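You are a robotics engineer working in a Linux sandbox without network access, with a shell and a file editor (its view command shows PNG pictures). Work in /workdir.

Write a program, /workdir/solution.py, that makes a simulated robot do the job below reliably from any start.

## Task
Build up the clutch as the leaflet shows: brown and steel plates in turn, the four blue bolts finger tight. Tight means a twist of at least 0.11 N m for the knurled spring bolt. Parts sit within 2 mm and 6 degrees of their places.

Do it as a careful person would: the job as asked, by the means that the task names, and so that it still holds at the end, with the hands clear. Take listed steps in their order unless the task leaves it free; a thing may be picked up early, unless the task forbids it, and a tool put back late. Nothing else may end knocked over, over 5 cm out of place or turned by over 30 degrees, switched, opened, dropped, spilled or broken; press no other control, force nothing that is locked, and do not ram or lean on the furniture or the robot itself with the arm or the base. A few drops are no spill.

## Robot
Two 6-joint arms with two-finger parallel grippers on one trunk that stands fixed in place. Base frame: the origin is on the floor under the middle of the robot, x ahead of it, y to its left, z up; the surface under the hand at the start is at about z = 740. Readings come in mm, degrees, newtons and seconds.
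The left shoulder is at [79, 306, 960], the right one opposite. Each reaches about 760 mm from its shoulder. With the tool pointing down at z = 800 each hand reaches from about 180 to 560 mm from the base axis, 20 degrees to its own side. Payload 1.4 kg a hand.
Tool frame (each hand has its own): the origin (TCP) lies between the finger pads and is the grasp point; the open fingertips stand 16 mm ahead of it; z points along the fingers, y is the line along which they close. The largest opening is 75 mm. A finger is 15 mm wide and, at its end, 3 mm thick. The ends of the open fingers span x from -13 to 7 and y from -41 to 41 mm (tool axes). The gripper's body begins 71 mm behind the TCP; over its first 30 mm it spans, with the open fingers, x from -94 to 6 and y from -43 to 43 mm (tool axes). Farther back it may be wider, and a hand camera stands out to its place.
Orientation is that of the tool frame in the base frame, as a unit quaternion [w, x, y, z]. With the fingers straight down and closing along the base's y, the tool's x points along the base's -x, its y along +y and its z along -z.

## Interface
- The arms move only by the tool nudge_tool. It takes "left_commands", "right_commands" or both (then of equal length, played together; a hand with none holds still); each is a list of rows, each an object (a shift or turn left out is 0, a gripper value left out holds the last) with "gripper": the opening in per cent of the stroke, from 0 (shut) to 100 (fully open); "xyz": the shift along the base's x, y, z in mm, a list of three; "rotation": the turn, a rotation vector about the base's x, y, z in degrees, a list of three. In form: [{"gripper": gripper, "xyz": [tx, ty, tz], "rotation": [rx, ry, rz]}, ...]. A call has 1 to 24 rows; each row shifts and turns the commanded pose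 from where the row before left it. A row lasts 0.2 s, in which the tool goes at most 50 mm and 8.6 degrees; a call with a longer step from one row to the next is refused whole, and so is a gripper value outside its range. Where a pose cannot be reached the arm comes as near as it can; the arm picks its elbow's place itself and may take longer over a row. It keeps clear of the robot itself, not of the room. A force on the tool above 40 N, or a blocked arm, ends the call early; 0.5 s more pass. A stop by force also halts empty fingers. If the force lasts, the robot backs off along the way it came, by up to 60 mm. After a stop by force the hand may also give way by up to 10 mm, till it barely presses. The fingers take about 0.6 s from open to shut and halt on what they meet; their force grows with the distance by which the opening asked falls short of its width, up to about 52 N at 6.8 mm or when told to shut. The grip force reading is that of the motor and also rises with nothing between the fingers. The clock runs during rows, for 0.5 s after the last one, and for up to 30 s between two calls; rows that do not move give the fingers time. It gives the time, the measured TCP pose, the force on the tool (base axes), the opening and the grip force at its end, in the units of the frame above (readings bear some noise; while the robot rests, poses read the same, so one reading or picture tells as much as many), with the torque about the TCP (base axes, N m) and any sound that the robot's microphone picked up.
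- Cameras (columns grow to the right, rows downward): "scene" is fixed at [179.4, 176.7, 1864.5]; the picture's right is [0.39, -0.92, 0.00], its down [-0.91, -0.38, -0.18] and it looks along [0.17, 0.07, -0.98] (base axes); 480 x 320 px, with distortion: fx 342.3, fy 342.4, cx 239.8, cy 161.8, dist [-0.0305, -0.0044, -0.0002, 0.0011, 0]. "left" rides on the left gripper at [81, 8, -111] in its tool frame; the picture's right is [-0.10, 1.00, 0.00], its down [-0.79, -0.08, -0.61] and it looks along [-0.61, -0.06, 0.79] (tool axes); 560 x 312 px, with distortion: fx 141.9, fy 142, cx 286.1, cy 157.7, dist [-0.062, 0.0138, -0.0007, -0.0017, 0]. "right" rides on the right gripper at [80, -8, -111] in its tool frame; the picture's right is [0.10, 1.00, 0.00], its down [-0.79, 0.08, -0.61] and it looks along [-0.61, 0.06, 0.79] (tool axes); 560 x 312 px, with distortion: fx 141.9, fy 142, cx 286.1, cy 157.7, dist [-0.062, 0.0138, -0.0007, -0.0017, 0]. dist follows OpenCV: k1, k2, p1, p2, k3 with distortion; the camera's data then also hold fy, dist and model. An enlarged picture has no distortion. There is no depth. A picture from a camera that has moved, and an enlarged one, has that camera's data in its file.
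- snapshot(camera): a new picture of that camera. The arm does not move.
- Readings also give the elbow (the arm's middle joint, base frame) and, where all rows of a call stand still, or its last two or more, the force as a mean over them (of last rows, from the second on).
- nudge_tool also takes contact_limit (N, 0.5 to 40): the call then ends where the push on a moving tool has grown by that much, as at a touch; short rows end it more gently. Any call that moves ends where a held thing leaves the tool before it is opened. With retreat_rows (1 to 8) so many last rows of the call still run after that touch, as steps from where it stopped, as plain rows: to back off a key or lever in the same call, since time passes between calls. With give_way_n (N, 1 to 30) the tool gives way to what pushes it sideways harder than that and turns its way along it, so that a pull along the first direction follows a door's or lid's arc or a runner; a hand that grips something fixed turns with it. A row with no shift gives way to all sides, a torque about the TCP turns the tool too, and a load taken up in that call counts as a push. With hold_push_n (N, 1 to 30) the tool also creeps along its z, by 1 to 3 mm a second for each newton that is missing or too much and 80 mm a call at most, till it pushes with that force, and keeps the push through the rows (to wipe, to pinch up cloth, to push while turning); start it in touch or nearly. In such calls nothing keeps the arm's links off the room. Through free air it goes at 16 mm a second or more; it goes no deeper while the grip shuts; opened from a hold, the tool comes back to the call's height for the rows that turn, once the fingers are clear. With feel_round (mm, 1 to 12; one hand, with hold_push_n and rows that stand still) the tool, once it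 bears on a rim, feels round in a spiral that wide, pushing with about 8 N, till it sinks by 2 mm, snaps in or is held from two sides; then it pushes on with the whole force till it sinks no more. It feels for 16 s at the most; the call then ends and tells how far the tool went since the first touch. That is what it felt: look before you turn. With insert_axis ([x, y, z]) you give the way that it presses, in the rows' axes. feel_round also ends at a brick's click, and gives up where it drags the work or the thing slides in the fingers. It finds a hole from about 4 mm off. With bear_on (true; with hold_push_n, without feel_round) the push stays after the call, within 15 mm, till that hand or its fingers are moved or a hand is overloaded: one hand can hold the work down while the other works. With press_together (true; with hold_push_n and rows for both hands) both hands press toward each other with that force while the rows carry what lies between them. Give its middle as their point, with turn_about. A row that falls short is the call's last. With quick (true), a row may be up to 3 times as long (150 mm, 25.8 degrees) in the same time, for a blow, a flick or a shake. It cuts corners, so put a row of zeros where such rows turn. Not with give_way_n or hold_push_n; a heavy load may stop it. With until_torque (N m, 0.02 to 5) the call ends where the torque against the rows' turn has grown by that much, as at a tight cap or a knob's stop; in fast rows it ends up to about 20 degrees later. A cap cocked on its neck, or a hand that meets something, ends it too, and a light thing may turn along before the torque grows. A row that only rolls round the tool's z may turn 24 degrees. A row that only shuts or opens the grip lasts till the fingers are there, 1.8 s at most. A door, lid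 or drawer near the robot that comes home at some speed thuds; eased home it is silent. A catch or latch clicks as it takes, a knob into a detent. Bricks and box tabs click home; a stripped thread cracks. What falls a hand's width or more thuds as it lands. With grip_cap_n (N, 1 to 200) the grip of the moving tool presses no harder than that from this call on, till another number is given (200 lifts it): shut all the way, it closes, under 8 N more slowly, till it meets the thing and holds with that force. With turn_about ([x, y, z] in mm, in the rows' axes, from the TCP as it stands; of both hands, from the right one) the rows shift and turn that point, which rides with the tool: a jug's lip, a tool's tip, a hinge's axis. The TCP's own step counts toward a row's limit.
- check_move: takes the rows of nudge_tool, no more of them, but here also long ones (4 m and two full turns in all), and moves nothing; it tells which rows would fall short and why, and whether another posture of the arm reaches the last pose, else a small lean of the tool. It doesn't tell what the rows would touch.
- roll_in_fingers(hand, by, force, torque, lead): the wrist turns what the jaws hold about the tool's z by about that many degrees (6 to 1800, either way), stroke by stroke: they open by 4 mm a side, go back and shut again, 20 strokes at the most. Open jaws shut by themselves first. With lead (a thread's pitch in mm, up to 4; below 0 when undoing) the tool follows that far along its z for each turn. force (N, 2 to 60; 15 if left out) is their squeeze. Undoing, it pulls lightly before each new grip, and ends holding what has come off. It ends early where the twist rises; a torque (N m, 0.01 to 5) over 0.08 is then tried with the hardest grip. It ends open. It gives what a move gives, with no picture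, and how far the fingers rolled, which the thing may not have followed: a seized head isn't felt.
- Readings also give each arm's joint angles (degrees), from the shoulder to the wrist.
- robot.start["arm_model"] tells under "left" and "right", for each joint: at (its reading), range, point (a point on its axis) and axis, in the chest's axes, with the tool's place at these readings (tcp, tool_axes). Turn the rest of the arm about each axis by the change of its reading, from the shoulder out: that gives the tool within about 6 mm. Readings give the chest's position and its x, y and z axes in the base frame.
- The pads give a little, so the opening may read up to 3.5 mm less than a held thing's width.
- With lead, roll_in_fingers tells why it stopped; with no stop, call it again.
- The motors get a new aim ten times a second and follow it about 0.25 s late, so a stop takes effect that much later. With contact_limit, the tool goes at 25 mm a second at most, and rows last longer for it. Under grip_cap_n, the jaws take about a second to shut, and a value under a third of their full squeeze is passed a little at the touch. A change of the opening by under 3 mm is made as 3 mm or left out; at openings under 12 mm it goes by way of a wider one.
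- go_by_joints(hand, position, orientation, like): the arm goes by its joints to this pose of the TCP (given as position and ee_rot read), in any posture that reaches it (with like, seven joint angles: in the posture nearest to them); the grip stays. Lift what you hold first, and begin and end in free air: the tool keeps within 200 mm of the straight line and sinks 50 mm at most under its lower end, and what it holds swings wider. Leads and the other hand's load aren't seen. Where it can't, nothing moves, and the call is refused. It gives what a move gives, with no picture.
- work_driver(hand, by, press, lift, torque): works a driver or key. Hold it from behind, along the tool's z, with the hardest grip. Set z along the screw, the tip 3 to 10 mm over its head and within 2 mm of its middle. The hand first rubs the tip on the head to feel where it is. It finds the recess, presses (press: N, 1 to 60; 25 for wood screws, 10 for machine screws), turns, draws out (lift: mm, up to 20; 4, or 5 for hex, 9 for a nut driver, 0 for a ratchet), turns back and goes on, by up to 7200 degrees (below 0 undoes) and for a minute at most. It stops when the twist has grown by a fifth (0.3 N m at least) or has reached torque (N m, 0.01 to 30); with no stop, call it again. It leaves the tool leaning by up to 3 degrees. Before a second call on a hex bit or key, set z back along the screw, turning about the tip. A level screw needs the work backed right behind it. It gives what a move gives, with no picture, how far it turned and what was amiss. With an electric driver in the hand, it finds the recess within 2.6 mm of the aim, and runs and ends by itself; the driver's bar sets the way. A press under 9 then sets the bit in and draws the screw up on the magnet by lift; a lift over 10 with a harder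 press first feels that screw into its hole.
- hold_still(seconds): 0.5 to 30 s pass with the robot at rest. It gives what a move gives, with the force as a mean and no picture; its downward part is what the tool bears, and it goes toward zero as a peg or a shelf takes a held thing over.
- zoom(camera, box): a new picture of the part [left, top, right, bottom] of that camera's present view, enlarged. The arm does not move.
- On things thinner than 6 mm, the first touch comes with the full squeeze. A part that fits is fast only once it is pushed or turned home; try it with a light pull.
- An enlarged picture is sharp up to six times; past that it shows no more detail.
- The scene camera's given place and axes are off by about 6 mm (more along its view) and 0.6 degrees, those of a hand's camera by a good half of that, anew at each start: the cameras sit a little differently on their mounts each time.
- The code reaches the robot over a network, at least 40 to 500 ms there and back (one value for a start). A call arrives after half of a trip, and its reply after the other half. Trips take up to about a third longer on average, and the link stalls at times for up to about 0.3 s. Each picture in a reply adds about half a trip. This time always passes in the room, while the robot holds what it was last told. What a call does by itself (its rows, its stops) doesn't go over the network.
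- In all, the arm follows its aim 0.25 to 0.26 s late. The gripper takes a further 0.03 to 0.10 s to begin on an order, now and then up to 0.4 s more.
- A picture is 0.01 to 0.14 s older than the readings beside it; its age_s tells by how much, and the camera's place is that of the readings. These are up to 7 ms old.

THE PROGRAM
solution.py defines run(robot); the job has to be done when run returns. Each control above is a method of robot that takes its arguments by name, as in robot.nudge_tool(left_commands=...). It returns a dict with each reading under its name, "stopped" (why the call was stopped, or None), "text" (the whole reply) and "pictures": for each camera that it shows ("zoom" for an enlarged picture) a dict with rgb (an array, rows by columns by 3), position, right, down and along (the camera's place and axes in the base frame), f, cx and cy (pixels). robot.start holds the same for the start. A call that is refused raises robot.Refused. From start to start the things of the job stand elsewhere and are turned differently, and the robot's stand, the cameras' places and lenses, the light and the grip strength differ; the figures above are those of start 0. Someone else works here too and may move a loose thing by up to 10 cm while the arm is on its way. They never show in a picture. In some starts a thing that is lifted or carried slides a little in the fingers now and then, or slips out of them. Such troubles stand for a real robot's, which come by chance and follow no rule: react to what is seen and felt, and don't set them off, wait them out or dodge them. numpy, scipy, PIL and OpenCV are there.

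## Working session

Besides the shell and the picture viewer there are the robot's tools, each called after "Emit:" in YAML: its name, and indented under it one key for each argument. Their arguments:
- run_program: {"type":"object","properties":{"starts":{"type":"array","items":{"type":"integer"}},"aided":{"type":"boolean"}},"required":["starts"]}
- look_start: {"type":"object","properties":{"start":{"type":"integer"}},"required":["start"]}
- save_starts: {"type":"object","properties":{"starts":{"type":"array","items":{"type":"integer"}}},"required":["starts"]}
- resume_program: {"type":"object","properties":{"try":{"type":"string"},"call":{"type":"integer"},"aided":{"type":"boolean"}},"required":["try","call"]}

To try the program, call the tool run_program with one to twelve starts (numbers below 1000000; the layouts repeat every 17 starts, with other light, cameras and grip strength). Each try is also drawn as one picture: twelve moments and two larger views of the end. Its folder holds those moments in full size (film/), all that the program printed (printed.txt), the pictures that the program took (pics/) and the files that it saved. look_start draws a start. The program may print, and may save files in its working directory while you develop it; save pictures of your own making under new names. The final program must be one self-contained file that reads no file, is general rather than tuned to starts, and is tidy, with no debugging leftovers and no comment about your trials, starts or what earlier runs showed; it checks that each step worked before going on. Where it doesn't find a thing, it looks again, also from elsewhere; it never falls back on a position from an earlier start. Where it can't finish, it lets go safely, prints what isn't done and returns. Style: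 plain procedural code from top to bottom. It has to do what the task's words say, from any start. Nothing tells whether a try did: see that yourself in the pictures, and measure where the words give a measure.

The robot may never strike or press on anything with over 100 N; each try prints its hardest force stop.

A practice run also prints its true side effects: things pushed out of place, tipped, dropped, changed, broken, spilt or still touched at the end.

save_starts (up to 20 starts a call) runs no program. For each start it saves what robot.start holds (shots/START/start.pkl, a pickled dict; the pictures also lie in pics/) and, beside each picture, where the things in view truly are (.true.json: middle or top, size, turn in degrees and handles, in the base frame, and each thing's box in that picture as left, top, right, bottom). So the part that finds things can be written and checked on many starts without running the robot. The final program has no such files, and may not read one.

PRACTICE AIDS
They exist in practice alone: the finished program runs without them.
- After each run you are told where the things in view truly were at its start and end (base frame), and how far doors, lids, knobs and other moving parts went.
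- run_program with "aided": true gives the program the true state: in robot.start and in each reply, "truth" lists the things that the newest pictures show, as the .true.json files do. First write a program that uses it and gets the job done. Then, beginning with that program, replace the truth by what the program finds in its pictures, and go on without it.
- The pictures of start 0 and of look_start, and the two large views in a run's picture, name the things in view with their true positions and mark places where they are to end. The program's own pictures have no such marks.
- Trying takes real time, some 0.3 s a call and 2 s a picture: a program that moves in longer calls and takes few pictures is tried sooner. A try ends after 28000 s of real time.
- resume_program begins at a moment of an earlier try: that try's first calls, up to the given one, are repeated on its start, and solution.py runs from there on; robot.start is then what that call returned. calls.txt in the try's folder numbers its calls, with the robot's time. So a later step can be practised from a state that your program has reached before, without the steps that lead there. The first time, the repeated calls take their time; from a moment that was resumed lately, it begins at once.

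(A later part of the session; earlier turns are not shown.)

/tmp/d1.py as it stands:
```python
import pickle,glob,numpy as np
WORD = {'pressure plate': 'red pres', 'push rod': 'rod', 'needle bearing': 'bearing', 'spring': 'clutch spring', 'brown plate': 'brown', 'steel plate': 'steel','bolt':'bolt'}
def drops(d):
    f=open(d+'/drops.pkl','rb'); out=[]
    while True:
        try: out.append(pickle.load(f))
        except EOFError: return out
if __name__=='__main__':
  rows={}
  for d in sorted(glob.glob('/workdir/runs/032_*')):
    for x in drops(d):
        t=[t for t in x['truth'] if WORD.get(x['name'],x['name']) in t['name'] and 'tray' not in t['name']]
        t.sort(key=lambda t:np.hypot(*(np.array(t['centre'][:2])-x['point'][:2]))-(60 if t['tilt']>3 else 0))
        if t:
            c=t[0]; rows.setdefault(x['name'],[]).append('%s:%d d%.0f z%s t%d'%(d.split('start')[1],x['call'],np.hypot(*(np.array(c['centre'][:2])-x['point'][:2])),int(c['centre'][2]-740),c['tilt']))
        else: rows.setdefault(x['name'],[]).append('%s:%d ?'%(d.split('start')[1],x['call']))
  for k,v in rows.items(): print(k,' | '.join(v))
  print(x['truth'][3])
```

```bash
cd /workdir; cat src/h_handle.py
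```

```text
# ---------------------------------------------------------------- choosing a grip
# A site is where a part is taken or set: the part's pose there, the things round it, and how wide the fingers open.

CAMERA_BODY = np.array([89.0, 0.0, -122.0])
CAMERA_LENS = np.array([81.0, 0.0, -111.0])
TRUNK_FRONT = 195.0
OUT_OF_REACH = 500.0


def grasp_pose(part, heading, lean, side=1):
    """The tool's pose in the part's frame, with the middle of the pads' level chord on the part."""
    R = tool_rotation(heading, lean)
    outward, up = R.T @ polar(1, heading), R[2]
    corner = np.array([FINGER_FRONT, 0, FINGER_END])
    back = np.c_[[FINGER_FRONT] + FINGER_BACK[::-1], np.zeros(6), [FINGER_END] + FINGER_DEPTHS[::-1]] - corner
    rise = part["touch"] - part["tip"]
    middle = (np.interp(rise, back @ up, back @ outward) - rise * np.tan(np.radians(lean))) / 2
    return frame(polar(side * part["offset"], heading + 90, part["tip"]) - R @ (corner + middle * outward), R)


def solid_points(T, solids):
    """Points on a thing's tubes."""
    points = [polar(outer, a, z) + [*centre, 0] for centre, _, outer, low, high in solids
              for a in np.arange(0, 360, max(5, 170 / outer)) for z in np.arange(high, low, -6)]
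    return apply(T, np.reshape(points, (-1, 3)))


def obstacles_round(bot, hand, pose, things=()):
    """Points on the basket, the green tray's rim and the given things, apart from what stands at the pose."""
    shift = bot["shift"][hand]
    points = [solid_points(shift @ T, bot["solids"] + KINDS["basket"]["solids"][:1]) for T in bot["places"]["basket"]]
    points += [apply(shift @ T, tray_outline(67, 107, 12, 12, ANY, np.zeros(3))[:, :3]) for T in bot["places"]["green tray"]]
    points += [solid_points(T, KINDS[name]["solids"]) for name, T in things if np.linalg.norm((T - pose)[:2, 3]) > 8]
    points = np.vstack(points + [np.zeros((0, 3))])
    return points[np.linalg.norm(points - pose[:3, 3], axis=1) < 190]


def reach_cost(hand, T):
    """How awkward a tool pose is, counting the lift from it."""
    if abs(wrap(heading_of(T) - bearing_of(T[:3, 3], shoulder(hand)))) > 95:
        return np.inf
    if min(joint_margin(hand, T), joint_margin(hand, raised(T, max(30.0, CARRY_HEIGHT + 25 - T[2, 3])))) < 4:
        return np.inf
    q = inverse(hand, T)
    return 0.5 * abs(q[5]) + abs(q[4] - 90) + 10 * max(0.0, TRUNK_FRONT - apply(T, CAMERA_BODY)[0]) + 4 * max(0.0, 70 - q[2])


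def site_cost(hand, T, site):
    """How awkward a tool pose is at a site, with how near the fingers and the camera come to other things."""
    cost = reach_cost(hand, T)
    if cost > OUT_OF_REACH or apply(inv(site["shift"]) @ T, CAMERA_BODY)[2] < TABLE + 35:
        return np.inf
    points = apply(inv(T), site["obstacles"])
    clearance = np.linalg.norm(points - CAMERA_BODY, axis=1).min(initial=99) - 18
    points = points[in_fingers(points, site["opening"], 5)]
    cost += sum(more for margin, more in ((0.5, 150), (2, 40), (3.5, 20), (5, 10)) if clearance < margin or in_fingers(points, site["opening"], margin).any())
    for pose, solids in site["screens"]:
        cost += 120 * behind_solids(apply(inv(pose), site["marks"]), apply(inv(pose) @ T, CAMERA_LENS), solids).mean()
    return cost + 8 * max(0.0, abs(wrap(heading_of(inv(site["shift"]) @ T), 180)) - 25) if site["rails"] else cost


def turn_costs(hand, site, grasp, step):
    return {turn: site_cost(hand, site["pose"] @ flat(0, 0, 0, turn) @ grasp, site) for turn in range(0, 360, step)}


def source_site(bot, hand, part, pose, things=()):
    """Plates lie on rails that run away from the robot, so the fingers have to close across them."""
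    screens = [(T, KINDS[name]["solids"]) for name, T in things if 8 < np.linalg.norm((T - pose)[:2, 3]) < 130 and name in SMALL_PARTS]
    return {"pose": pose, "obstacles": obstacles_round(bot, hand, pose, things), "opening": part["width"] + part["gap"],
            "rails": part["offset"] > 0, "shift": bot["shift"][hand], "screens": screens, "marks": part_outline(part, pose, 2)}


def target_site(bot, hand, part, target):
    pose = bot["shift"][hand] @ target["place"] @ flat(0, 0, -max(0, target["need"]) - target["extra"])
    obstacles = np.zeros((0, 3)) if part["offset"] else obstacles_round(bot, hand, pose)
    return {"pose": pose, "obstacles": obstacles, "opening": part["width"] + 3, "rails": target["rails"], "shift": bot["shift"][hand], "screens": []}


def plan_grasp(hand, part, source, target):
    """The easiest grip with which the hand can take the part at one site and set it at another, or None."""
    first, step = part["headings"]
    plans = []
    for lean in range(8, 53, 4):
        for side in (1, -1) if part["offset"] else (1,):
            taking, setting = [turn_costs(hand, site, grasp_pose(part, first, lean, side), step) for site in (source, target)]
            for turn, cost in taking.items():
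                cost += min(setting[other % 360] for other in range(turn, turn + 360, part["period"] or step))
                plans.append((cost + lean, lean, side, first + turn))
    cost, lean, side, heading = min(plans)
    if cost > OUT_OF_REACH:
        return None
    return {"cost": cost, "lean": lean, "grasp": grasp_pose(part, heading, lean, side), "pivot": polar(side * part["offset"], heading + 90, part["touch"])}


# ---------------------------------------------------------------- steering by pictures
# A sighting is the tool's goal as the newest picture shows it, the way up from there, and the point of the tool that counts.

def miss_of(bot, hand, seen):
    """How far the hand is from a sighted goal: sideways (a vector), above it, and turned."""
    here = bot["pose"][hand]
    miss = apply(here, seen["point"]) - apply(seen["goal"], seen["point"])
    above = float(miss @ seen["up"])
    return miss - above * seen["up"], above, float(np.linalg.norm(difference(here, seen["goal"])[1]))


def way_again(bot, hand, seen, height, clear):
    """Legs that rise to `clear` over the goal and come down to `height` over it.  Small misses are partly chance,
    so they are only partly made up for."""
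    here, up = bot["pose"][hand], seen["up"]
    aside, above, turn = miss_of(bot, hand, seen)
    R = seen["goal"][:3, :3] if turn > 1.2 else here[:3, :3]
    point = apply(here, seen["point"])
    for miss in (aside, (above - height) * up):
        point = point - miss * np.clip(0.4 + np.linalg.norm(miss) / 6, 0.55, 1.0)
    legs = [(raised(here, clear - above, up), 12)] if clear - above > 2 else []
    return legs + way_down(hand, frame(point - R @ seen["point"], R), max(clear - height, 13.0), up)


def steer(bot, hand, sight, height, clear, tolerance, heights, angle=2.0):
    """Comes down again and again till a picture shows the hand at `height` over the goal.  Gives that sighting."""
    pressed = 0.0
    for attempt in range(12):
        seen = sight()
        aside, above, turn = miss_of(bot, hand, seen)
        say('   steer', height, 'aside', rot(2, -heading_of(seen['goal'])) @ aside, 'above', above, 'turn', turn, 'pressed', pressed)
        slack = 1 + 0.15 * max(0, attempt - 3)
        if np.linalg.norm(aside) < tolerance * slack and heights[0] * slack < above - height < heights[1] * slack and turn < angle * slack:
            return seen
        if pressed > 6 and above - height < 12:
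            raise RuntimeError("the hand comes down on something")
        far = np.linalg.norm(aside) > 6 or turn > 5
        legs = way_again(bot, hand, seen, max(height, clear) if far else height, clear)
        move(bot, hand, legs)
        short = (bot["pose"][hand] - legs[-1][0])[:3, 3] @ seen["up"]
        pressed = pressed + min(short, 4.0) if short > 1.5 else 0.0
    raise RuntimeError("the hand doesn't settle at its goal")


# ---------------------------------------------------------------- picking

def part_outline(part, pose, extra=0.0):
    return outline(pose, part["radius"] + extra, part["low"] - extra / 2, part["top"] + extra / 2)


def play_in_fingers(part, pose, pivot):
    """Information matrix of a gripped part's pose: it mostly pivots between the pads or slides along its axis."""
    pads = inv(pose) @ frame(apply(pose, pivot))
    moves = np.array([log6(pads @ exp6(0.01 * unit) @ inv(pads)) / 0.01 for unit in np.eye(6)]).T
    loose = part["loose"]
    spread = moves @ np.diag(np.array([loose, 0.3, loose, 3 * loose, part["pitch"], 3 * loose]) ** 2) @ moves.T
    return np.linalg.inv(spread + np.diag([0, 0, 0.7 ** 2, 0, 0, 2.0 ** 2]))


def check_held(bot, hand, view=None):
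    """Finds how the held part sits in the fingers."""
    held, tool = bot["held"][hand], bot["pose"][hand]
    shape, guess = held["part"]["bare"], tool @ held["pose"]
    view = view or look(bot, hand, part_outline(held["part"], guess, 5))
    view = {**view, "hidden": covering(bot, hand, with_held=False)}
    starts = [guess] + [T for _, T in shifted_poses(view, visible(view, shape, guess), guess, 25)]
    pose, share = max([refit(view, shape, T, held["play"], tool @ held["taken"], (9, 6)) for T in starts], key=lambda fit: fit[1])
    draw(view, shape, pose, share, held["name"])
    if share > held["part"]["sure"] - 0.32:
        held["pose"] = inv(tool) @ pose
    say('   held', share, log6(inv(held['taken']) @ held['pose']), bot['opening'][hand])


def landmark_for(bot, place):
    """The basket or the green tray, whichever stands nearer to a place."""
    names = [name for name in ("basket", "green tray") if bot["places"][name]]
    return min(names, key=lambda name: np.linalg.norm((bot["places"][name][0] - place)[:2, 3]))


def look_round(bot, hand, name, place):
    """From over a noted place: the part's pose, the things round it, and whether the picture told how the table lies."""
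    small = name in SMALL_PARTS
    level = bool(see_landmark(bot, hand, "green tray", 30)) if small else False
    guess = bot["shift"][hand] @ place
    view = look(bot, hand, part_outline(KINDS[name], guess, 50 if small else 40))
    things = find(bot, hand, view, SMALL_PARTS if small else [name], spots_round(place[:2, 3], 56 if small else 48), name)
    poses = sorted([T for other, T in things if other == name], key=lambda T: np.linalg.norm((T - guess)[:2, 3]))
    if not poses:
        forget(bot, name, place)
        bot["mistaken"].append((name, place))
        raise RuntimeError(f"the {name} is not where it was seen")
    say('found', name, log6(inv(guess) @ poses[0]), len(things), level)
    farther = [(other, bot["shift"][hand] @ T) for other in SMALL_PARTS for T in bot["places"][other]]
    things += [(other, T) for other, T in farther if all(np.linalg.norm((T - seen)[:2, 3]) > 14 for _, seen in things + [(name, guess)])]
    return poses[0], [(other, T) for other, T in things if T is not poses[0]], level


def pick(bot, hand, name, place, target):
    """Takes the part at a place with a grip that suits the target, and lifts it."""
    part = KINDS[name]
    clear = part["top"] - part["tip"] + 5
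    if name in SMALL_PARTS:
        bot["shift"][hand] = bot["last shift"].get((hand, "green tray"), bot["shift"][hand])
    pose, level = bot["shift"][hand] @ place, False
    things = [(other, bot["shift"][hand] @ T) for other in SMALL_PARTS for T in bot["places"][other]]
    for turn in range(3):
        plan = plan_grasp(hand, part, source_site(bot, hand, part, pose, things), target_site(bot, hand, part, target))
        if plan is None:
            note(bot, name, inv(bot["shift"][hand]) @ pose)
            raise RuntimeError(f"the {name} is out of the {hand} hand's reach")
        say('plan', hand, name, plan['lean'], heading_of(pose @ plan['grasp']), plan['cost'])
        hover = raised(pose @ plan["grasp"], clear + 40)
        if turn == 2 or (turn == 1 and np.linalg.norm(difference(bot["pose"][hand], hover)[1]) < 15):
            break
        travel(bot, hand, hover, part["width"] + part["gap"])
        pose, things, level = look_round(bot, hand, name, inv(bot["shift"][hand]) @ pose)
    upright = bot["shift"][hand][:3, :3] if level else pose[:3, :3]
    if np.linalg.norm((bot["pose"][hand] - hover)[:2, 3]) > 12:
        travel(bot, hand, hover)
    move(bot, hand, way_down(hand, raised(pose @ plan["grasp"], clear + 3), 13))

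    def sight():
        nonlocal pose
        view = {**look(bot, hand, part_outline(part, pose, 7)), "hidden": covering(bot, hand, others=things)}
        expected = frame(pose[:3, 3], upright @ rot(2, yaw_of(frame(R=upright.T) @ pose)))
        tilt = 0.15 if level and name == "bolt" else 0.6 if level else 1.5
        pose, share = search(view, part["shape"], pose, (5, 5, 5, tilt, tilt, 3), 7, enough=0.9, expected=expected)
        draw(view, part["shape"], pose, share, name)
        say('   part', share, log6(inv(expected) @ pose))
        if share < 0.4:
            raise RuntimeError(f"the {name} is lost from sight")
        return {"goal": pose @ plan["grasp"], "up": pose[:3, 2], "point": [0, 0, FINGER_END]}

    seen = steer(bot, hand, sight, 0.0, clear, 1.6, (-1.5, 1.2))
    taken, source = inv(bot["pose"][hand]) @ pose, inv(bot["shift"][hand]) @ pose
    send(bot, hand, [grip_row(0)], grip_cap_n=200)
    say('grip', bot['opening'][hand], bot['reply'][hand + '_finger_force'], log6(plan['grasp'] @ taken))
    if not -5 < bot["opening"][hand] - part["width"] < 2:
        send(bot, hand, [grip_row(part["width"] + part["gap"])])
        raise RuntimeError(f"the fingers missed the {name}")
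    forget(bot, name, source)
    taken = frame([0, -apply(taken, plan["pivot"])[1], 0]) @ taken
    bot["held"][hand] = {"name": name, "part": part, "pose": taken, "taken": taken, "play": play_in_fingers(part, taken, plan["pivot"]),
                         "source": flat(*source[:2, 3], TABLE + part["rest"], yaw_of(source))}
    lift(bot, hand, 40, seen["up"])
    check_held(bot, hand)


# ---------------------------------------------------------------- setting parts down
# A target is the place where a part first meets its guide or its ground, the landmark to steer by, and how far to go on.

def basket_target(bot, part, spot):
    return {"place": locate(bot, "basket") @ flat(*spot, part["mouth"]), "landmark": "basket", "need": part["need"], "extra": part["extra"],
            "tolerance": part["tolerance"], "rails": False}


def table_target(bot, part, place):
    return {"place": place, "landmark": landmark_for(bot, place), "need": -5.0, "extra": 3.5, "tolerance": 3.5, "rails": part["offset"] > 0}


def see_target(bot, hand, target, radius=7):
    held = bot["held"][hand]
    near = np.linalg.norm((bot["places"][target["landmark"]][0] - target["place"])[:2, 3]) < 60
    more = part_outline(held["part"], bot["pose"][hand] @ held["pose"], 3) if near else np.zeros((0, 3))
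    view = see_landmark(bot, hand, target["landmark"], radius, more) or see_landmark(bot, hand, target["landmark"], radius + 35, more)
    if view is None:
        raise RuntimeError(f"the {target['landmark']} is lost from sight")
    return view if near else None


def aim_at(bot, hand, target, offset=0.0):
    """The sighting that has the held part at the target, `offset` farther from the hand."""
    held, place = bot["held"][hand], bot["shift"][hand] @ target["place"]
    goal = place @ flat(0, 0, 0, held["turn"]) @ inv(held["pose"])
    return {"goal": frame(polar(offset, heading_of(goal))) @ goal, "up": place[:3, 2], "point": apply(held["pose"], [0, 0, held["part"]["low"]])}


def lower_in(bot, hand, target):
    """Lowers the held part step by step from where it hovers.  Tells whether it went in, and where the hand was last sent."""
    seen, need = aim_at(bot, hand, target), target["need"]
    sent, aimed = bot["pose"][hand], miss_of(bot, hand, seen)[1]
    step = aimed + np.clip(need + 3, 0, 2.5)
    while True:
        lower = raised(sent, -step, seen["up"])
        move(bot, hand, [(lower, 2.5)], origin=sent)
        sent, aimed = lower, aimed - step
        see_target(bot, hand, target)
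        aside, above, turn = miss_of(bot, hand, aim_at(bot, hand, target))
        say('   lower', aimed, 'aside', rot(2, -heading_of(seen['goal'])) @ aside, 'above', above, 'turn', turn, bot['reply'][hand + '_wrist_force'])
        if above < -need or above - aimed > (3.5 if above > -1 else 7.0):
            return above < -need, sent
        step = np.clip(need + aimed + 1, 3, max(3, 3 - aimed))


def bring(bot, hand, target):
    """Brings the held part into its guide.  A picture tells distance worst, so new tries go a little nearer or farther.
    Gives where the hand was last sent."""
    held = bot["held"][hand]
    part = held["part"]
    bot["shift"][hand] = bot["last shift"].get((hand, target["landmark"]), bot["shift"][hand])
    costs = turn_costs(hand, target_site(bot, hand, part, target), inv(held["pose"]), part["period"] or 5)
    held["turn"] = min(costs, key=costs.get)
    over = max(0, TABLE + POST_TOP - target["place"][2, 3] - part["low"]) + 25
    say('bring', hand, held['name'], held['turn'], costs[held['turn']], inverse(hand, aim_at(bot, hand, target)['goal']))
    travel(bot, hand, raised(aim_at(bot, hand, target)["goal"], over))
    see_target(bot, hand, target, 30)
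    check_held(bot, hand)
    goal = aim_at(bot, hand, target)["goal"]
    move(bot, hand, [(raised(goal, over - 5), 12)] + way_down(hand, raised(goal, 12), 13))
    for offset in (-0.2, -0.9, 0.7, 0.0, -1.7, 1.5, -0.5, 0.5, -2.5, 2.3):
        def sight():
            check_held(bot, hand, see_target(bot, hand, target))
            return aim_at(bot, hand, target, offset)

        seen = steer(bot, hand, sight, 3.5, 12.0, target["tolerance"], (-2.5, 2.5), 1.5)
        again = way_again(bot, hand, seen, 3.5, 12.0)
        entered, sent = lower_in(bot, hand, target)
        if entered:
            return sent
        move(bot, hand, again, origin=sent)
    raise RuntimeError(f"the {held['name']} doesn't go in")


def set_part(bot, hand, target):
    """Sets the held part at the target, lets go and lifts the hand off it."""
    part = bot["held"][hand]["part"]
    sent = bring(bot, hand, target)
    up = bot["shift"][hand][:3, 2]
    if target["extra"]:
        lower = raised(sent, -target["extra"], up)
        move(bot, hand, [(lower, 2.5)], origin=sent)
        sent = lower
    bot["held"][hand] = None
    send(bot, hand, [grip_row(part["width"] + 3), STILL])
    lift(bot, hand, 55, up, sent)


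def set_down(bot, hand, place):
    name = bot["held"][hand]["name"]
    set_part(bot, hand, table_target(bot, KINDS[name], place))
    note(bot, name, place)


def relay(bot, name, place):
    """The other hand brings a part that lies too far to the rails from which the first steel plate came."""
    part = KINDS[name]
    if bot["rails"] is None:
        raise RuntimeError(f"there is no free place within reach for the {name}")
    on_rails = part["radius"] > 30
    free = flat(bot["rails"][0] - (0 if part["offset"] else 20), bot["rails"][1], TABLE + (11 if on_rails else 4), 0 if part["offset"] else 45)
    park(bot, BUILDER)
    pick(bot, HELPER, name, place, table_target(bot, part, free))
    set_down(bot, HELPER, free)
    park(bot, HELPER)
    return free
```

```bash
cd /workdir; cat src/ha_seat.py src/i_bolts.py src/j_main.py src/z_dev.py; cat /tmp/t3.py /tmp/t2.py /tmp/t1.py; cat /tmp/ed.py
```

```text
# ---------------------------------------------------------------- checking that a part sits

def tipped(direction, angle):
    """A turn that raises the side toward `direction`."""
    return exp6(np.r_[0, 0, 0, polar(angle, direction - 90)])


def see_seat(bot, name, spot, height):
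    """A picture of the basket from the builder's hand, and the part's seat in it."""
    part, basket = KINDS[name], locate(bot, "basket")
    view = see_basket(bot, 12, outline(bot["shift"][BUILDER] @ basket, 40, height, height + part["top"] + 12))
    return view, bot["shift"][BUILDER] @ basket @ flat(*spot, height)


def sits(view, name, seat):
    """Whether the picture shows the part level on its seat."""
    part = KINDS[name]
    fits = [refit(view, part["bare"], seat @ flat(0, 0, 0, yaw), (0.7, 0.7, 1, 1, 1, 2), first=(5, 4)) for yaw in ((0,) if part["period"] else part["yaws"])]
    pose, share = max(fits, key=lambda fit: fit[1])
    off = inv(seat) @ pose
    draw(view, part["bare"], pose, share, name)
    say('SEAT', name, share, log6(off))
    return share > part["sure"] - 0.12 and abs(off[2, 3]) < 1.7 and tilt_of(off) < 2.5 and right_metal(view, part, pose)


def hang_of(view, name, seat):
    """The pose, in its seat's frame, of a part that hangs on its guide; None if the picture shows no such part."""
    part = KINDS[name]
    room = max(8.0, part["mouth"] + 2 - (seat[2, 3] - TABLE))
    steepest = 12 if part["radius"] > 30 else 36 if part["top"] < 5 else 9
    guesses = [seat @ flat(0, 0, lift) @ tipped(direction, angle) for lift in np.linspace(2, room, int(room / 5) + 2)
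               for angle in np.linspace(0, steepest, 4) for direction in range(0, 360 if angle else 1, 45)]
    found = [pair for T in guesses for pair in shifted_poses(view, visible(view, part["bare"], T), T, 12, 1)]
    fits = [refit(view, part["bare"], T, (2, 2, 4, 5, 5, 3), first=(9, 6, 5)) for _, T in sorted(found, key=lambda pair: -pair[0])[:12]]
    pose, share = max(fits, key=lambda fit: fit[1], default=(seat, 0.0))
    draw(view, part["bare"], pose, share, name)
    say('HANG', name, share, log6(inv(seat) @ pose))
    return inv(seat) @ pose if share > part["sure"] - 0.15 and right_metal(view, part, pose) else None


def press_home(bot, name, spot, height, hang):
    """Presses with the shut fingertips on the high side of a part that hangs."""
    part, hand = KINDS[name], BUILDER
    seat = locate(bot, "basket") @ flat(*spot, height)
    high = bearing_of(-hang[:3, 2])
    tips = {"tip": 0.0, "touch": 0.05, "offset": 0.0}
    _, inner, outer, _, top = max(part["solids"], key=lambda solid: solid[2])
    radius = 0.0 if outer < 5 else max(outer - 7, (inner + outer) / 2 + 0.5, 0.8 * outer)
    options = []
    for aside in range(-180, 180, 15):
        point = apply(hang, hang[:3, :3].T @ polar(radius, high + aside) + [0, 0, top])
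        pose = bot["shift"][hand] @ seat @ flat(*point[:2], max(top, point[2] - 8))
        site = {"pose": pose, "obstacles": obstacles_round(bot, hand, pose), "opening": 0.0, "rails": False, "shift": bot["shift"][hand], "screens": []}
        lower = radius * np.sin(np.radians(tilt_of(hang))) * (1 - np.cos(np.radians(aside)))
        for lean in range(8, 53, 8) if lower < 0.3 * radius * np.sin(np.radians(tilt_of(hang))) + 0.5 else ():
            options += [(cost + lean + 40 * lower, lean, turn, tuple(point)) for turn, cost in turn_costs(hand, site, grasp_pose(tips, 0, lean), 15).items()]
    cost, lean, turn, point = min(options)
    say('tamp', cost, lean, turn, np.array(point), high, tilt_of(hang))
    if cost > OUT_OF_REACH:
        raise RuntimeError(f"the {name} hangs out of reach")
    touch = seat @ frame(point) @ grasp_pose(tips, turn, lean)
    over = max(12.0, POST_TOP + 4 - height - point[2])
    travel(bot, hand, raised(bot["shift"][hand] @ touch, over + 15), 0)

    def sight():
        see_seat(bot, name, spot, height)
        return {"goal": bot["shift"][hand] @ touch, "up": bot["shift"][hand][:3, 2], "point": [FINGER_FRONT, 0, FINGER_END]}

    seen = steer(bot, hand, sight, 4.0, over, 1.4, (-2.5, 2.5))
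    sent, depth = bot["pose"][hand], -miss_of(bot, hand, seen)[1]
    while depth < min(point[2] - top + 5, 20) and (bot["pose"][hand] - sent)[2, 3] < 7:
        lower = raised(sent, -4, seen["up"])
        move(bot, hand, [(lower, 2)], origin=sent)
        sent, depth = lower, depth + 4
        say('   press', depth, (bot["pose"][hand] - sent)[:3, 3], bot['reply'][hand + '_wrist_force'])
    lift(bot, hand, 60, seen["up"], sent)


def settle(bot, name, spot, height):
    """Sees to it that the part that was let go sits.  Tells whether it does."""
    for attempt in range(5):
        view, seat = see_seat(bot, name, spot, height)
        if sits(view, name, seat):
            return True
        hang = hang_of(view, name, seat)
        if hang is None or (abs(hang[2, 3]) < 1.7 and tilt_of(hang) < 2.5):
            watch_from(bot, BUILDER, seat[:2, 3] + [(0, 0), (0, 90), (0, -90)][attempt % 3], 60)
        else:
            press_home(bot, name, spot, height, hang)
    return False


# ---------------------------------------------------------------- turning the bolts
# A stroke is a list of tool poses round a post, for fingertips at the level of the post's foot.

BOSS_TOP = 69.0
LEAST_TWIST = 0.11
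LIGHT_GRIP, FIRM_GRIP = 14, 40


def bolt_height(bot, post, guesses):
    """The height of the bolt's head over the table, from a picture; None if it isn't seen in the post."""
    view = see_basket(bot, 12, outline(bot["shift"][BUILDER] @ post, 12, BOLT_TIGHT, max(guesses) + 14))
    axis = bot["shift"][BUILDER] @ post
    view["hidden"] = covering(bot, BUILDER, with_held=False)
    pose, share = max([refit(view, bolt_shape, axis @ flat(0, 0, guess), (0.25, 0.25, 3, 0.3, 0.3, 1), first=(6, 5)) for guess in guesses],
                      key=lambda fit: fit[1])
    off = (inv(axis) @ pose)[:3, 3]
    draw(view, bolt_shape, pose, share, 'bolt')
    say('   bolt', share, off)
    return off[2] if share > 0.5 and np.hypot(*off[:2]) < 2.5 and BOLT_TIGHT - 2 < off[2] < 81 else None


def plan_stroke(bot, post):
    """The longest easy clockwise stroke round the post, and its angle."""
    grip = {"tip": 0.0, "touch": 3.5, "offset": 0.0}
    axis = bot["shift"][BUILDER] @ post
    toward = bearing_of(axis[:3, 3], shoulder(BUILDER)) - yaw_of(axis)
    options = []
    for lean in range(12, 57, 4):
        ends = []
        for way in (1, -1):
            for swing in range(0, 76, 4):
                T = axis @ flat(0, 0, 80) @ grasp_pose(grip, toward + way * swing, lean)
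                if joint_margin(BUILDER, T) < 7 or inverse(BUILDER, T)[2] < 47 or apply(T, CAMERA_BODY)[0] < TRUNK_FRONT:
                    break
            ends.append(swing - 4)
        options.append((sum(ends) - 1.3 * lean, lean, ends))
    _, lean, (before, after) = max(options)
    if before + after < 20:
        raise RuntimeError("the bolt is out of reach")
    say('stroke', lean, before, after)
    headings = np.linspace(toward + before, toward - after, int(np.ceil((before + after) / 34)) + 1)
    return [post @ grasp_pose(grip, heading, lean) for heading in headings], before + after


def stroke_sighting(bot, pose, height):
    return {"goal": bot["shift"][BUILDER] @ raised(pose, height), "up": bot["shift"][BUILDER][:3, 2], "point": [0, 0, FINGER_END]}


def learn_stroke(bot, stroke, height, opening):
    """Swings the empty hand over the bolt.  Gives where it has to be sent for each pose of the stroke, and where it is sent now."""
    def sight(pose=stroke[0]):
        see_basket(bot, 20)
        return stroke_sighting(bot, pose, height)

    travel(bot, BUILDER, stroke_sighting(bot, stroke[0], height)["goal"], opening)
    path = [steer(bot, BUILDER, sight, 0.0, 13.0, 3.0, (-2.0, 3.0), 3.0)["goal"]]
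    sent = bot["pose"][BUILDER]
    for before, pose in zip(stroke, stroke[1:]):
        goal = path[-1] @ inv(before) @ pose
        move(bot, BUILDER, [(goal, 12)], origin=sent)
        sent = goal
        shift, turn = difference(bot["pose"][BUILDER], sight(pose)["goal"])
        say('   learn', shift, turn)
        path.append(frame(goal[:3, 3] + shift, exp6(np.r_[0, 0, 0, turn])[:3, :3] @ goal[:3, :3]))
    return path, sent


def twist_on(bot, post):
    """The torque with which the bolt bears against the hand, about the post, with the joints' friction in it."""
    axis, reply = bot["shift"][BUILDER] @ post, bot["reply"]
    lever = (bot["pose"][BUILDER] - axis)[:3, 3] / 1000
    return float((np.array(reply[BUILDER + "_moment"]) + np.cross(lever, reply[BUILDER + "_wrist_force"])) @ axis[:3, 2])


def swing(bot, sent, poses, grip):
    """Grips the bolt and turns the hand through the poses.  The fingers may slide round the head.  Gives where the hand is sent now."""
    rows = [grip_row(0)] + rows_through(sent, [(T, 12) for T in poses]) + [STILL] * 3
    stopped = play(bot, BUILDER, rows, grip_cap_n=grip)
    if stopped and "left the tool" not in stopped:
        raise RuntimeError(f"the {BUILDER} arm stopped: {stopped}")
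    return bot["pose"][BUILDER] if stopped else poses[-1]


def swing_back(bot, sent, passed, start, width):
    """Lets go of the bolt, swings back over the poses that were passed, well over the boss, and comes down at the start."""
    rows = rows_through(sent, [(raised(T, 16), 8) for T in [sent] + passed[::-1]] + way_down(BUILDER, start, 16))
    rows[3].update(grip_row(width + 14))
    send(bot, BUILDER, [grip_row(width + 4)] + rows + [STILL])


def tighten(bot, spot, head):
    """Turns the bolt that stands in a post, stroke by stroke, till it is down and a firm grip has twice felt it tight."""
    post, width = locate(bot, "basket") @ flat(*spot, 0), KINDS["bolt"]["width"]
    stroke, angle = plan_stroke(bot, post)
    learned, sent = learn_stroke(bot, stroke, head + 19, width + 14)
    start = raised(learned[0], -16.5)
    move(bot, BUILDER, [(T, 12) for T in learned[-2:0:-1]] + way_down(BUILDER, start, 16), origin=sent)
    free, felt, doubts = [], 0, 0

    def sight():
        nonlocal head, doubts
        seen = bolt_height(bot, post, head + np.array([0, -2, 2]))
        head, doubts = (head, doubts + 1) if seen is None else ((head + seen) / 2, doubts)
        return stroke_sighting(bot, stroke[0], max(head + 2.5, BOSS_TOP + 2))

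    for count in range(int(360 * 11 / angle)):
        goal = steer(bot, BUILDER, sight, 0.0, 15.0, 3.0, (-1.8, 1.8), 4.0)["goal"]
        sent = bot["pose"][BUILDER]
        start = frame((sent + goal)[:3, 3] / 2, goal[:3, :3])
        path = [frame((goal - learned[0])[:3, 3]) @ T for T in learned[1:]]
        if head > BOLT_TIGHT + 1.5 and count < 360 * 8 / angle or not free:
            made, sent = len(path), swing(bot, sent, path, LIGHT_GRIP)
            free.append(twist_on(bot, post))
            say('  stroke', count, 'head', head, 'twist', free[-1], bot['opening'][BUILDER], bot['reply']['left_finger_force'], (bot['pose'][BUILDER] - path[-1])[:3, 3], bot['reply']['left_wrist_force'])
        else:
            for made in range(1, len(path) + 1):
                sent = swing(bot, sent, [path[made - 1]], FIRM_GRIP)
                twist = twist_on(bot, post) - np.clip(np.median(free), -0.05, 0.15)
                say('  firm', count, made, 'head', head, 'twist', twist, bot['opening'][BUILDER], bot['reply']['left_finger_force'], (bot['pose'][BUILDER] - path[made - 1])[:3, 3], np.linalg.norm(difference(bot['pose'][BUILDER], path[made - 1])[1]))
                if twist > 1.4 * LEAST_TWIST and bot["opening"][BUILDER] > width - 4 and head < BOLT_TIGHT + 1.3:
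                    felt += 1
                    break
        if bot["opening"][BUILDER] > width - 4:
            head, doubts = max(BOLT_TIGHT, head - angle / 360 * made / len(path)), max(0, doubts - 1)
        else:
            doubts += 2
        if felt == 2 or doubts > 5:
            break
        swing_back(bot, sent, path[:made - 1], start, width)
    send(bot, BUILDER, [grip_row(width + 4)])
    lift(bot, BUILDER, 50, bot["shift"][BUILDER][:3, 2], sent)
    if felt < 2:
        raise RuntimeError("the bolt doesn't get tight")


# ---------------------------------------------------------------- the job

def fetch(bot, name, target):
    """Takes the next part of this kind into the builder's hand."""
    part, place = KINDS[name], locate(bot, name)
    if name == "steel plate" and bot["rails"] is None:
        bot["rails"] = place[:2, 3]
    source = source_site(bot, BUILDER, part, bot["shift"][BUILDER] @ place)
    near = bot["rails"] is not None and np.linalg.norm(place[:2, 3] - bot["rails"]) < 40
    if not near and np.linalg.norm(place[:2, 3] - shoulder(BUILDER)[:2]) > (635 if name != "brown plate" else 700):
        place = relay(bot, name, place)
    park(bot, HELPER)
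    pick(bot, BUILDER, name, place, target)


def recover(bot):
    """After a failed attempt: lifts the hands clear."""
    for hand in SIDE:
        for _ in range(3):
            try:
                if bot["pose"][hand][2, 3] < CARRY_HEIGHT + 10:
                    lift(bot, hand, CARRY_HEIGHT + 25 - bot["pose"][hand][2, 3])
                break
            except RuntimeError as trouble:
                print(trouble)
                say('TROUBLE in recover', trouble)


def attempt_step(bot, name, spot, height, state):
    part = KINDS[name]
    target = basket_target(bot, part, spot)
    if not state["set"]:
        if bot["held"][HELPER]:
            set_down(bot, HELPER, bot["held"][HELPER]["source"])
        if not bot["held"][BUILDER]:
            fetch(bot, name, target)
        set_part(bot, BUILDER, target)
        state["set"] = True
    if name == "bolt":
        head = bolt_height(bot, locate(bot, "basket") @ flat(*spot, 0), np.arange(BOLT_TIGHT, 80, 2))
        if head is None:
            raise RuntimeError("the bolt doesn't stand in its post")
        tighten(bot, spot, head)
    if not settle(bot, name, spot, height):
        say('NOT SEATED', name)


def run(robot):
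    bot = connect(robot)
    for hand in SIDE:
        calibrate_mount(bot, hand)
    build(bot)


def build(bot):
    while bot["steps"]:
        name, spot, height = bot["steps"][0]
        state = {"set": False}
        for attempt in range(3 if name == 'bolt' else 5):
            try:
                attempt_step(bot, name, spot, height, state)
                break
            except RuntimeError as trouble:
                print(trouble)
                say('TROUBLE', name, trouble)
                if bot["fallen"]:
                    fallen_hook(bot)
                recover(bot)
                if 'to be seen' in str(trouble) and attempt: break
        else:
            say('GAVE UP', name)
            if bot['held'][BUILDER]: break
        bot["solids"] += [(spot, inner, outer, low + height, high + height) for _, inner, outer, low, high in KINDS[name]["solids"]]
        bot["steps"].pop(0)
        done_hook(bot, name, spot)
    for hand in SIDE:
        park(bot, hand)


# ---- development hooks (not part of the final program)
import time, pickle, traceback
DEV = {'n': 0, 't0': time.time(), 'calls': 0, 't': 0.0}
def say(*a):
    print('[%4d c%d]' % (DEV['t'], DEV['calls']), *[np.round(x, 2).tolist() if isinstance(x, (np.ndarray, float)) else x for x in a], file=open('log.txt', 'a'))
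def draw(view, shape, T, share, label):
    if 'im' not in view['slopes']: view['slopes']['im'] = [cv2.resize(np.clip(view['image'], 0, 255).astype(np.uint8)[:, :, ::-1], None, fx=1.5, fy=1.5, interpolation=cv2.INTER_CUBIC), 0]
    im = view['slopes']['im']; E, px, n = edges_in_view(view, T, visible(view, shape, T))
    if len(E):
        off, st = match_edges(view, px, n, E[:, 6:], 2)
        for u, o, s in zip(px, off, st):
            cv2.circle(im[0], tuple(np.round(((u + .5) * 1.5 - .5) * 8).astype(int)), 6, (0, 255, 0) if s > 0 and abs(o) < 1 else (0, 0, 255), -1, cv2.LINE_AA, 3)
    im[1] += 1
    cv2.putText(im[0], '%s %.2f' % (label, share), (4, 18 * im[1]), 0, .5, (0, 255, 255), 1)
    cv2.imwrite('v%04d.jpg' % DEV['calls'], im[0], [1, 80])
_enlarged = enlarged
def enlarged(bot, camera, low, high):
    v = _enlarged(bot, camera, low, high); h = bot['held'].get(camera); DEV['n'] += 1
    pickle.dump(dict(n=DEV['n'], call=DEV['calls'], hand=camera, camera=v['camera'], pose=bot['pose'][camera], mount=bot['mount'][camera], opening=bot['opening'].get(camera, 0), shift=bot['shift'][camera],
                     places={k: bot['places'][k] for k in ('basket', 'green tray')}, solids=bot['solids'], held=h and {k: h[k] for k in h if k != 'part'}, name=h and h['name'], step=len(STEPS) - len(bot['steps'])), open('views.pkl', 'ab'))
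    return v
class Spy:
    def __init__(self, robot): self.r = robot; self.start = robot.start; self.Refused = robot.Refused
    def __getattr__(self, k):
        f = getattr(self.r, k)
        def g(**a):
            if time.time() - DEV['t0'] > DEV.get('limit', 5400): raise TimeoutError('dev limit')
            DEV['calls'] += 1; r = f(**a); DEV['t'] = r.get('t', DEV['t'])
            if r.get('stopped'): say('STOP', r['stopped'], r.get('left_wrist_force'), r.get('right_wrist_force'))
            for l in r.get('text', '').split('\n'):
                if 'sound' in l or 'short' in l: say('TEXT', l[:200])
            return r
        return g
_connect = connect
def connect(robot): return _connect(Spy(robot))
def true_things(bot, camera='left'):
    t = bot['robot'].snapshot(camera=camera).get('truth') or []; return t['things'] if isinstance(t, dict) else t
WORD = {'pressure plate': 'red pres', 'push rod': 'rod', 'needle bearing': 'bearing', 'spring': 'clutch spring', 'brown plate': 'brown', 'steel plate': 'steel'}
def keep(bot):
    pickle.dump({k: v for k, v in bot.items() if k not in ('robot', 'reply', 'held')}, open('bot%d.pkl' % DEV['calls'], 'wb'))
def done_hook(bot, name, spot):
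    t = true_things(bot) if 'truth' in bot['robot'].start else []; b = [x for x in t if 'basket' in x['name']]
    if b:
        c = b[0]['centre']; t = [x for x in t if WORD.get(name, name) in x['name'] and np.hypot(x['centre'][0] - c[0], x['centre'][1] - c[1]) < 70]
        say('TRUE', name, c[:2], b[0]['yaw'], [(x['centre'][0] - c[0], x['centre'][1] - c[1], x['foot_top_z'], x['tilt']) for x in t])
    say('DONE', len(STEPS) - len(bot['steps']), name, 'real %d cpu %d' % (time.time() - DEV['t0'], time.process_time())); keep(bot)
def fallen_hook(bot):
    name, point = bot['fallen']; keep(bot)
    say('FALLEN', name, point, [(x['centre'], x['foot_top_z'], x['tilt']) for x in true_things(bot) if WORD.get(name, name) in x['name']]); bot['fallen'] = None
def resume(robot, path):
    bot = pickle.load(open(path, 'rb')); bot['robot'] = Spy(robot); bot['held'] = dict.fromkeys(SIDE)
    take_reading(bot, bot['robot'].hold_still(seconds=0.5)); return bot
_run = run
def run(robot):
    try: _run(robot)
    except TimeoutError: say('LIMIT')
    except Exception: say('CRASH', traceback.format_exc()); raise
def let_fall(bot, target, rng, top=1.0):
    hand = BUILDER; held = bot['held'][hand]; part = held['part']
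    bot["shift"][hand] = bot["last shift"].get((hand, 'basket'), bot["shift"][hand])
    costs = turn_costs(hand, target_site(bot, hand, part, target), inv(held["pose"]), part["period"] or 5)
    held["turn"] = min(costs, key=costs.get)
    goal = raised(aim_at(bot, hand, target)["goal"], max(0, TABLE + POST_TOP - target["place"][2, 3] - part["low"]) + 25)
    here = bot['pose'][hand]; height = CARRY_HEIGHT + FINGER_END + part["tip"] - part["low"]
    start, end = [raised(T, max(0.0, height - T[2, 3])) for T in (here, raised(goal, 12))]
    rows = rows_through(here, [(start, 36)] + cruise(hand, start, end)) + [STILL] * 3
    k = int(rng.uniform(0, top) * (len(rows) - 3))
    rows[k] = {**rows[k], **grip_row(part['width'] + 12)}
    bot['held'][hand] = None
    play(bot, hand, rows[:k + 2]); play(bot, hand, [STILL] * 5)
    return apply(inv(bot["shift"][hand]) @ bot["pose"][hand], held["pose"][:3, 3]), k, len(rows) - 3
def run(robot):
    try:
        DEV['limit'] = 1700
        bot = connect(robot); rng = np.random.default_rng(int(abs(robot.start['left_position'][0]) * 10))
        for hand in SIDE: calibrate_mount(bot, hand)
        locate(bot, 'basket')
        for name in ['push rod', 'pusher', 'needle bearing', 'spring', 'bolt', 'spring', 'bolt', 'washer', 'brown plate', 'steel plate']:
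            try:
                target = basket_target(bot, KINDS[name], MIDDLE)
                fetch(bot, name, target); source = bot['held'][BUILDER]['source']
                point, k, n = let_fall(bot, target, rng)
                lift(bot, BUILDER, 30)
                watch_from(bot, BUILDER, point[:2] * 0.7 + 0.3 * source[:2, 3])
                see_landmark(bot, BUILDER, 'basket', 45)
                spots = spots_round(point, 170); panorama(bot, BUILDER, apply(bot['shift'][BUILDER], spots))
                say('DROP', name, source[:2, 3], point, k, n)
                t = true_things(bot, 'left') + true_things(bot, 'scene')
                pickle.dump(dict(call=DEV['calls'] - 2, name=name, point=point, source=source, truth=t), open('drops.pkl', 'ab'))
            except RuntimeError as e:
                say('TROUBLE', name, e); recover(bot)
                if bot['held'][BUILDER]: bot['held'][BUILDER] = None; send(bot, BUILDER, [grip_row(50)])
        for hand in SIDE: park(bot, hand)
        panorama(bot, 'scene', spots_round(bot['places']['green tray'][0][:2, 3] + [80, 0], 300)); say('SCENE')
    except TimeoutError: say('LIMIT')
    except Exception: say('CRASH', traceback.format_exc())
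_wanted = wanted
def wanted(bot, name): return 1 if name == 'pressure plate' else _wanted(bot, name)
def run(robot):
    try:
        DEV['limit'] = 800
        bot = connect(robot)
        for hand in SIDE: calibrate_mount(bot, hand)
        locate(bot, 'basket')
        bot['steps'] = STEPS[-4:]
        build(bot)
    except TimeoutError: say('LIMIT')
    except Exception: say('CRASH', traceback.format_exc())
def run(robot):
    try:
        bot = resume(robot, '/workdir/runs/026_start5/bot127.pkl'); bot.update({'last shift': {}, 'mistaken': []})
        bot['steps'] = STEPS[3:]; bot['solids'] = bot['solids'][:-1]
        say(settle(bot, *bot['steps'][0])); done_hook(bot, 'steel plate', MIDDLE)
    except Exception: say('CRASH', traceback.format_exc()); raise

def sub(p,a,b,n=1):
    s=open('/workdir/src/'+p).read(); assert s.count(a)>=1,(p,a); open('/workdir/src/'+p,'w').write(s.replace(a,b) if n==0 else s.replace(a,b,n))
def between(p,a,b,new):
    s=open('/workdir/src/'+p).read(); i=s.index(a); j=s.index(b,i) if b else len(s); open('/workdir/src/'+p,'w').write(s[:i]+new+s[j:])
```

```bash
cd /workdir; cat tools/lg.sh; ls runs | tail -30; cat /tmp/d4.py
```

```text
#!/bin/bash
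# compact log: lg.sh folder [from] [to]
sed -e 's/, /,/g' -e 's/^\[ *\([0-9]*\) c\([0-9]*\)\]/\2/' -e 's/  */ /g' $1/log.txt | sed -n "${2:-1},${3:-\$}p" | cut -c1-${4:-170}
028_start16
028_start2
028_start7
029_start0
029_start16
029_start2
030_start18
030_start19
030_start20
030_start21
030_start23
030_start24
030_start25
030_start26
030_start27
030_start31
030_start33
030_start5
031_start0
031_start16
031_start2
031_start7
032_start0
032_start10
032_start13
032_start2
032_start3
032_start5
032_start7
032_start9
import sys; sys.path.insert(0,'/workdir/tools'); sys.path.insert(0,'/tmp')
from replay import *
from d1 import drops,WORD
G=load_all(); ims=[]; names=sys.argv[1].split(','); 
if len(sys.argv)>3: exec(sys.argv[3],G)
for name in names:
  for s in (0,2,3,5,7,9,10,13):
    d='/workdir/runs/032_start%d'%s; V=views(d); D=drops(d)
    for k,x in enumerate(D):
        if x['name']!=name: continue
        bot,view=tiles_at(G,V,x['call'])
        bot['places']={**{k:[] for k in G['KINDS']},**bot['places']}; bot['held']={'left':None}
        sh=bot['shift']['left']; out=[]
        tr=[t for t in x['truth'] if WORD.get(name,name) in t['name'] and 'tray' not in t['name']]
        off=bot['places']['basket'][0][:3,3]-[t for t in x['truth'] if 'basket' in t['name']][0]['centre']; off[2]=0
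        gt=bot['places']['green tray'][0]; gt=gt@G['flat'](0,0,0,180*(gt[0,0]<0))
        gone=[y['source'][:2,3] for y in D[:k+1]]
        here=lambda p: all(np.hypot(*(p[:2]-g))>(22 if p[2]!=752 else 40) for g in gone)
        for n,P in {'bolt':[(0,y) for y in (-78,-26,26,78)],'pusher':[(-44,26)],'needle bearing':[(-44,-26)],'washer':[(-44,-78)]}.items():
            bot['places'][n]=[T for T in [gt@G['flat'](*p,G['KINDS'][n]['rest']) for p in P] if here(T[:3,3])]
        for n in ('spring','brown plate','steel plate'):
            bot['places'][n]=[G['flat'](*(t['centre']+off)[:2],740+G['KINDS'][n]['rest']) for t in D[0]['truth'] if WORD[n] in t['name'] and 'tray' not in t['name'] and here(t['centre']+off)]
        G['say']=lambda *a: out.append(a[2])
        t0=time.time(); r=G['find_fallen'](bot,'left',view,name,G['spots_round'](x['point'],150)); dt=time.time()-t0
        def mark(b):
            m=[t for t in tr if np.hypot(*(t['centre']+off-b)[:2])<15]
            return '[T%d z%+d]'%(m[0]['tilt'],b[2]-m[0]['centre'][2]+740) if m else '(%d,%d,%d)'%tuple(b)
        print(s,name[:6],'%.0fs'%dt,' '.join('%.2f%st%d'%(a,mark(b),c) for a,b,c in out[0][:4]),flush=True)
        if r is not None:
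            part,T=r; big=part['radius']>30
            p=G['close_up'](view,G['middle_of'](part,sh@T),85 if big else 30,0.85 if big else 0.3)
            ims.append(show(G,p,part['shape'],sh@T,'%d %.2f t%d'%(s,out[0][0][0],G['tilt_of'](T)),1.2))
grid(ims,8,sys.argv[2])
```

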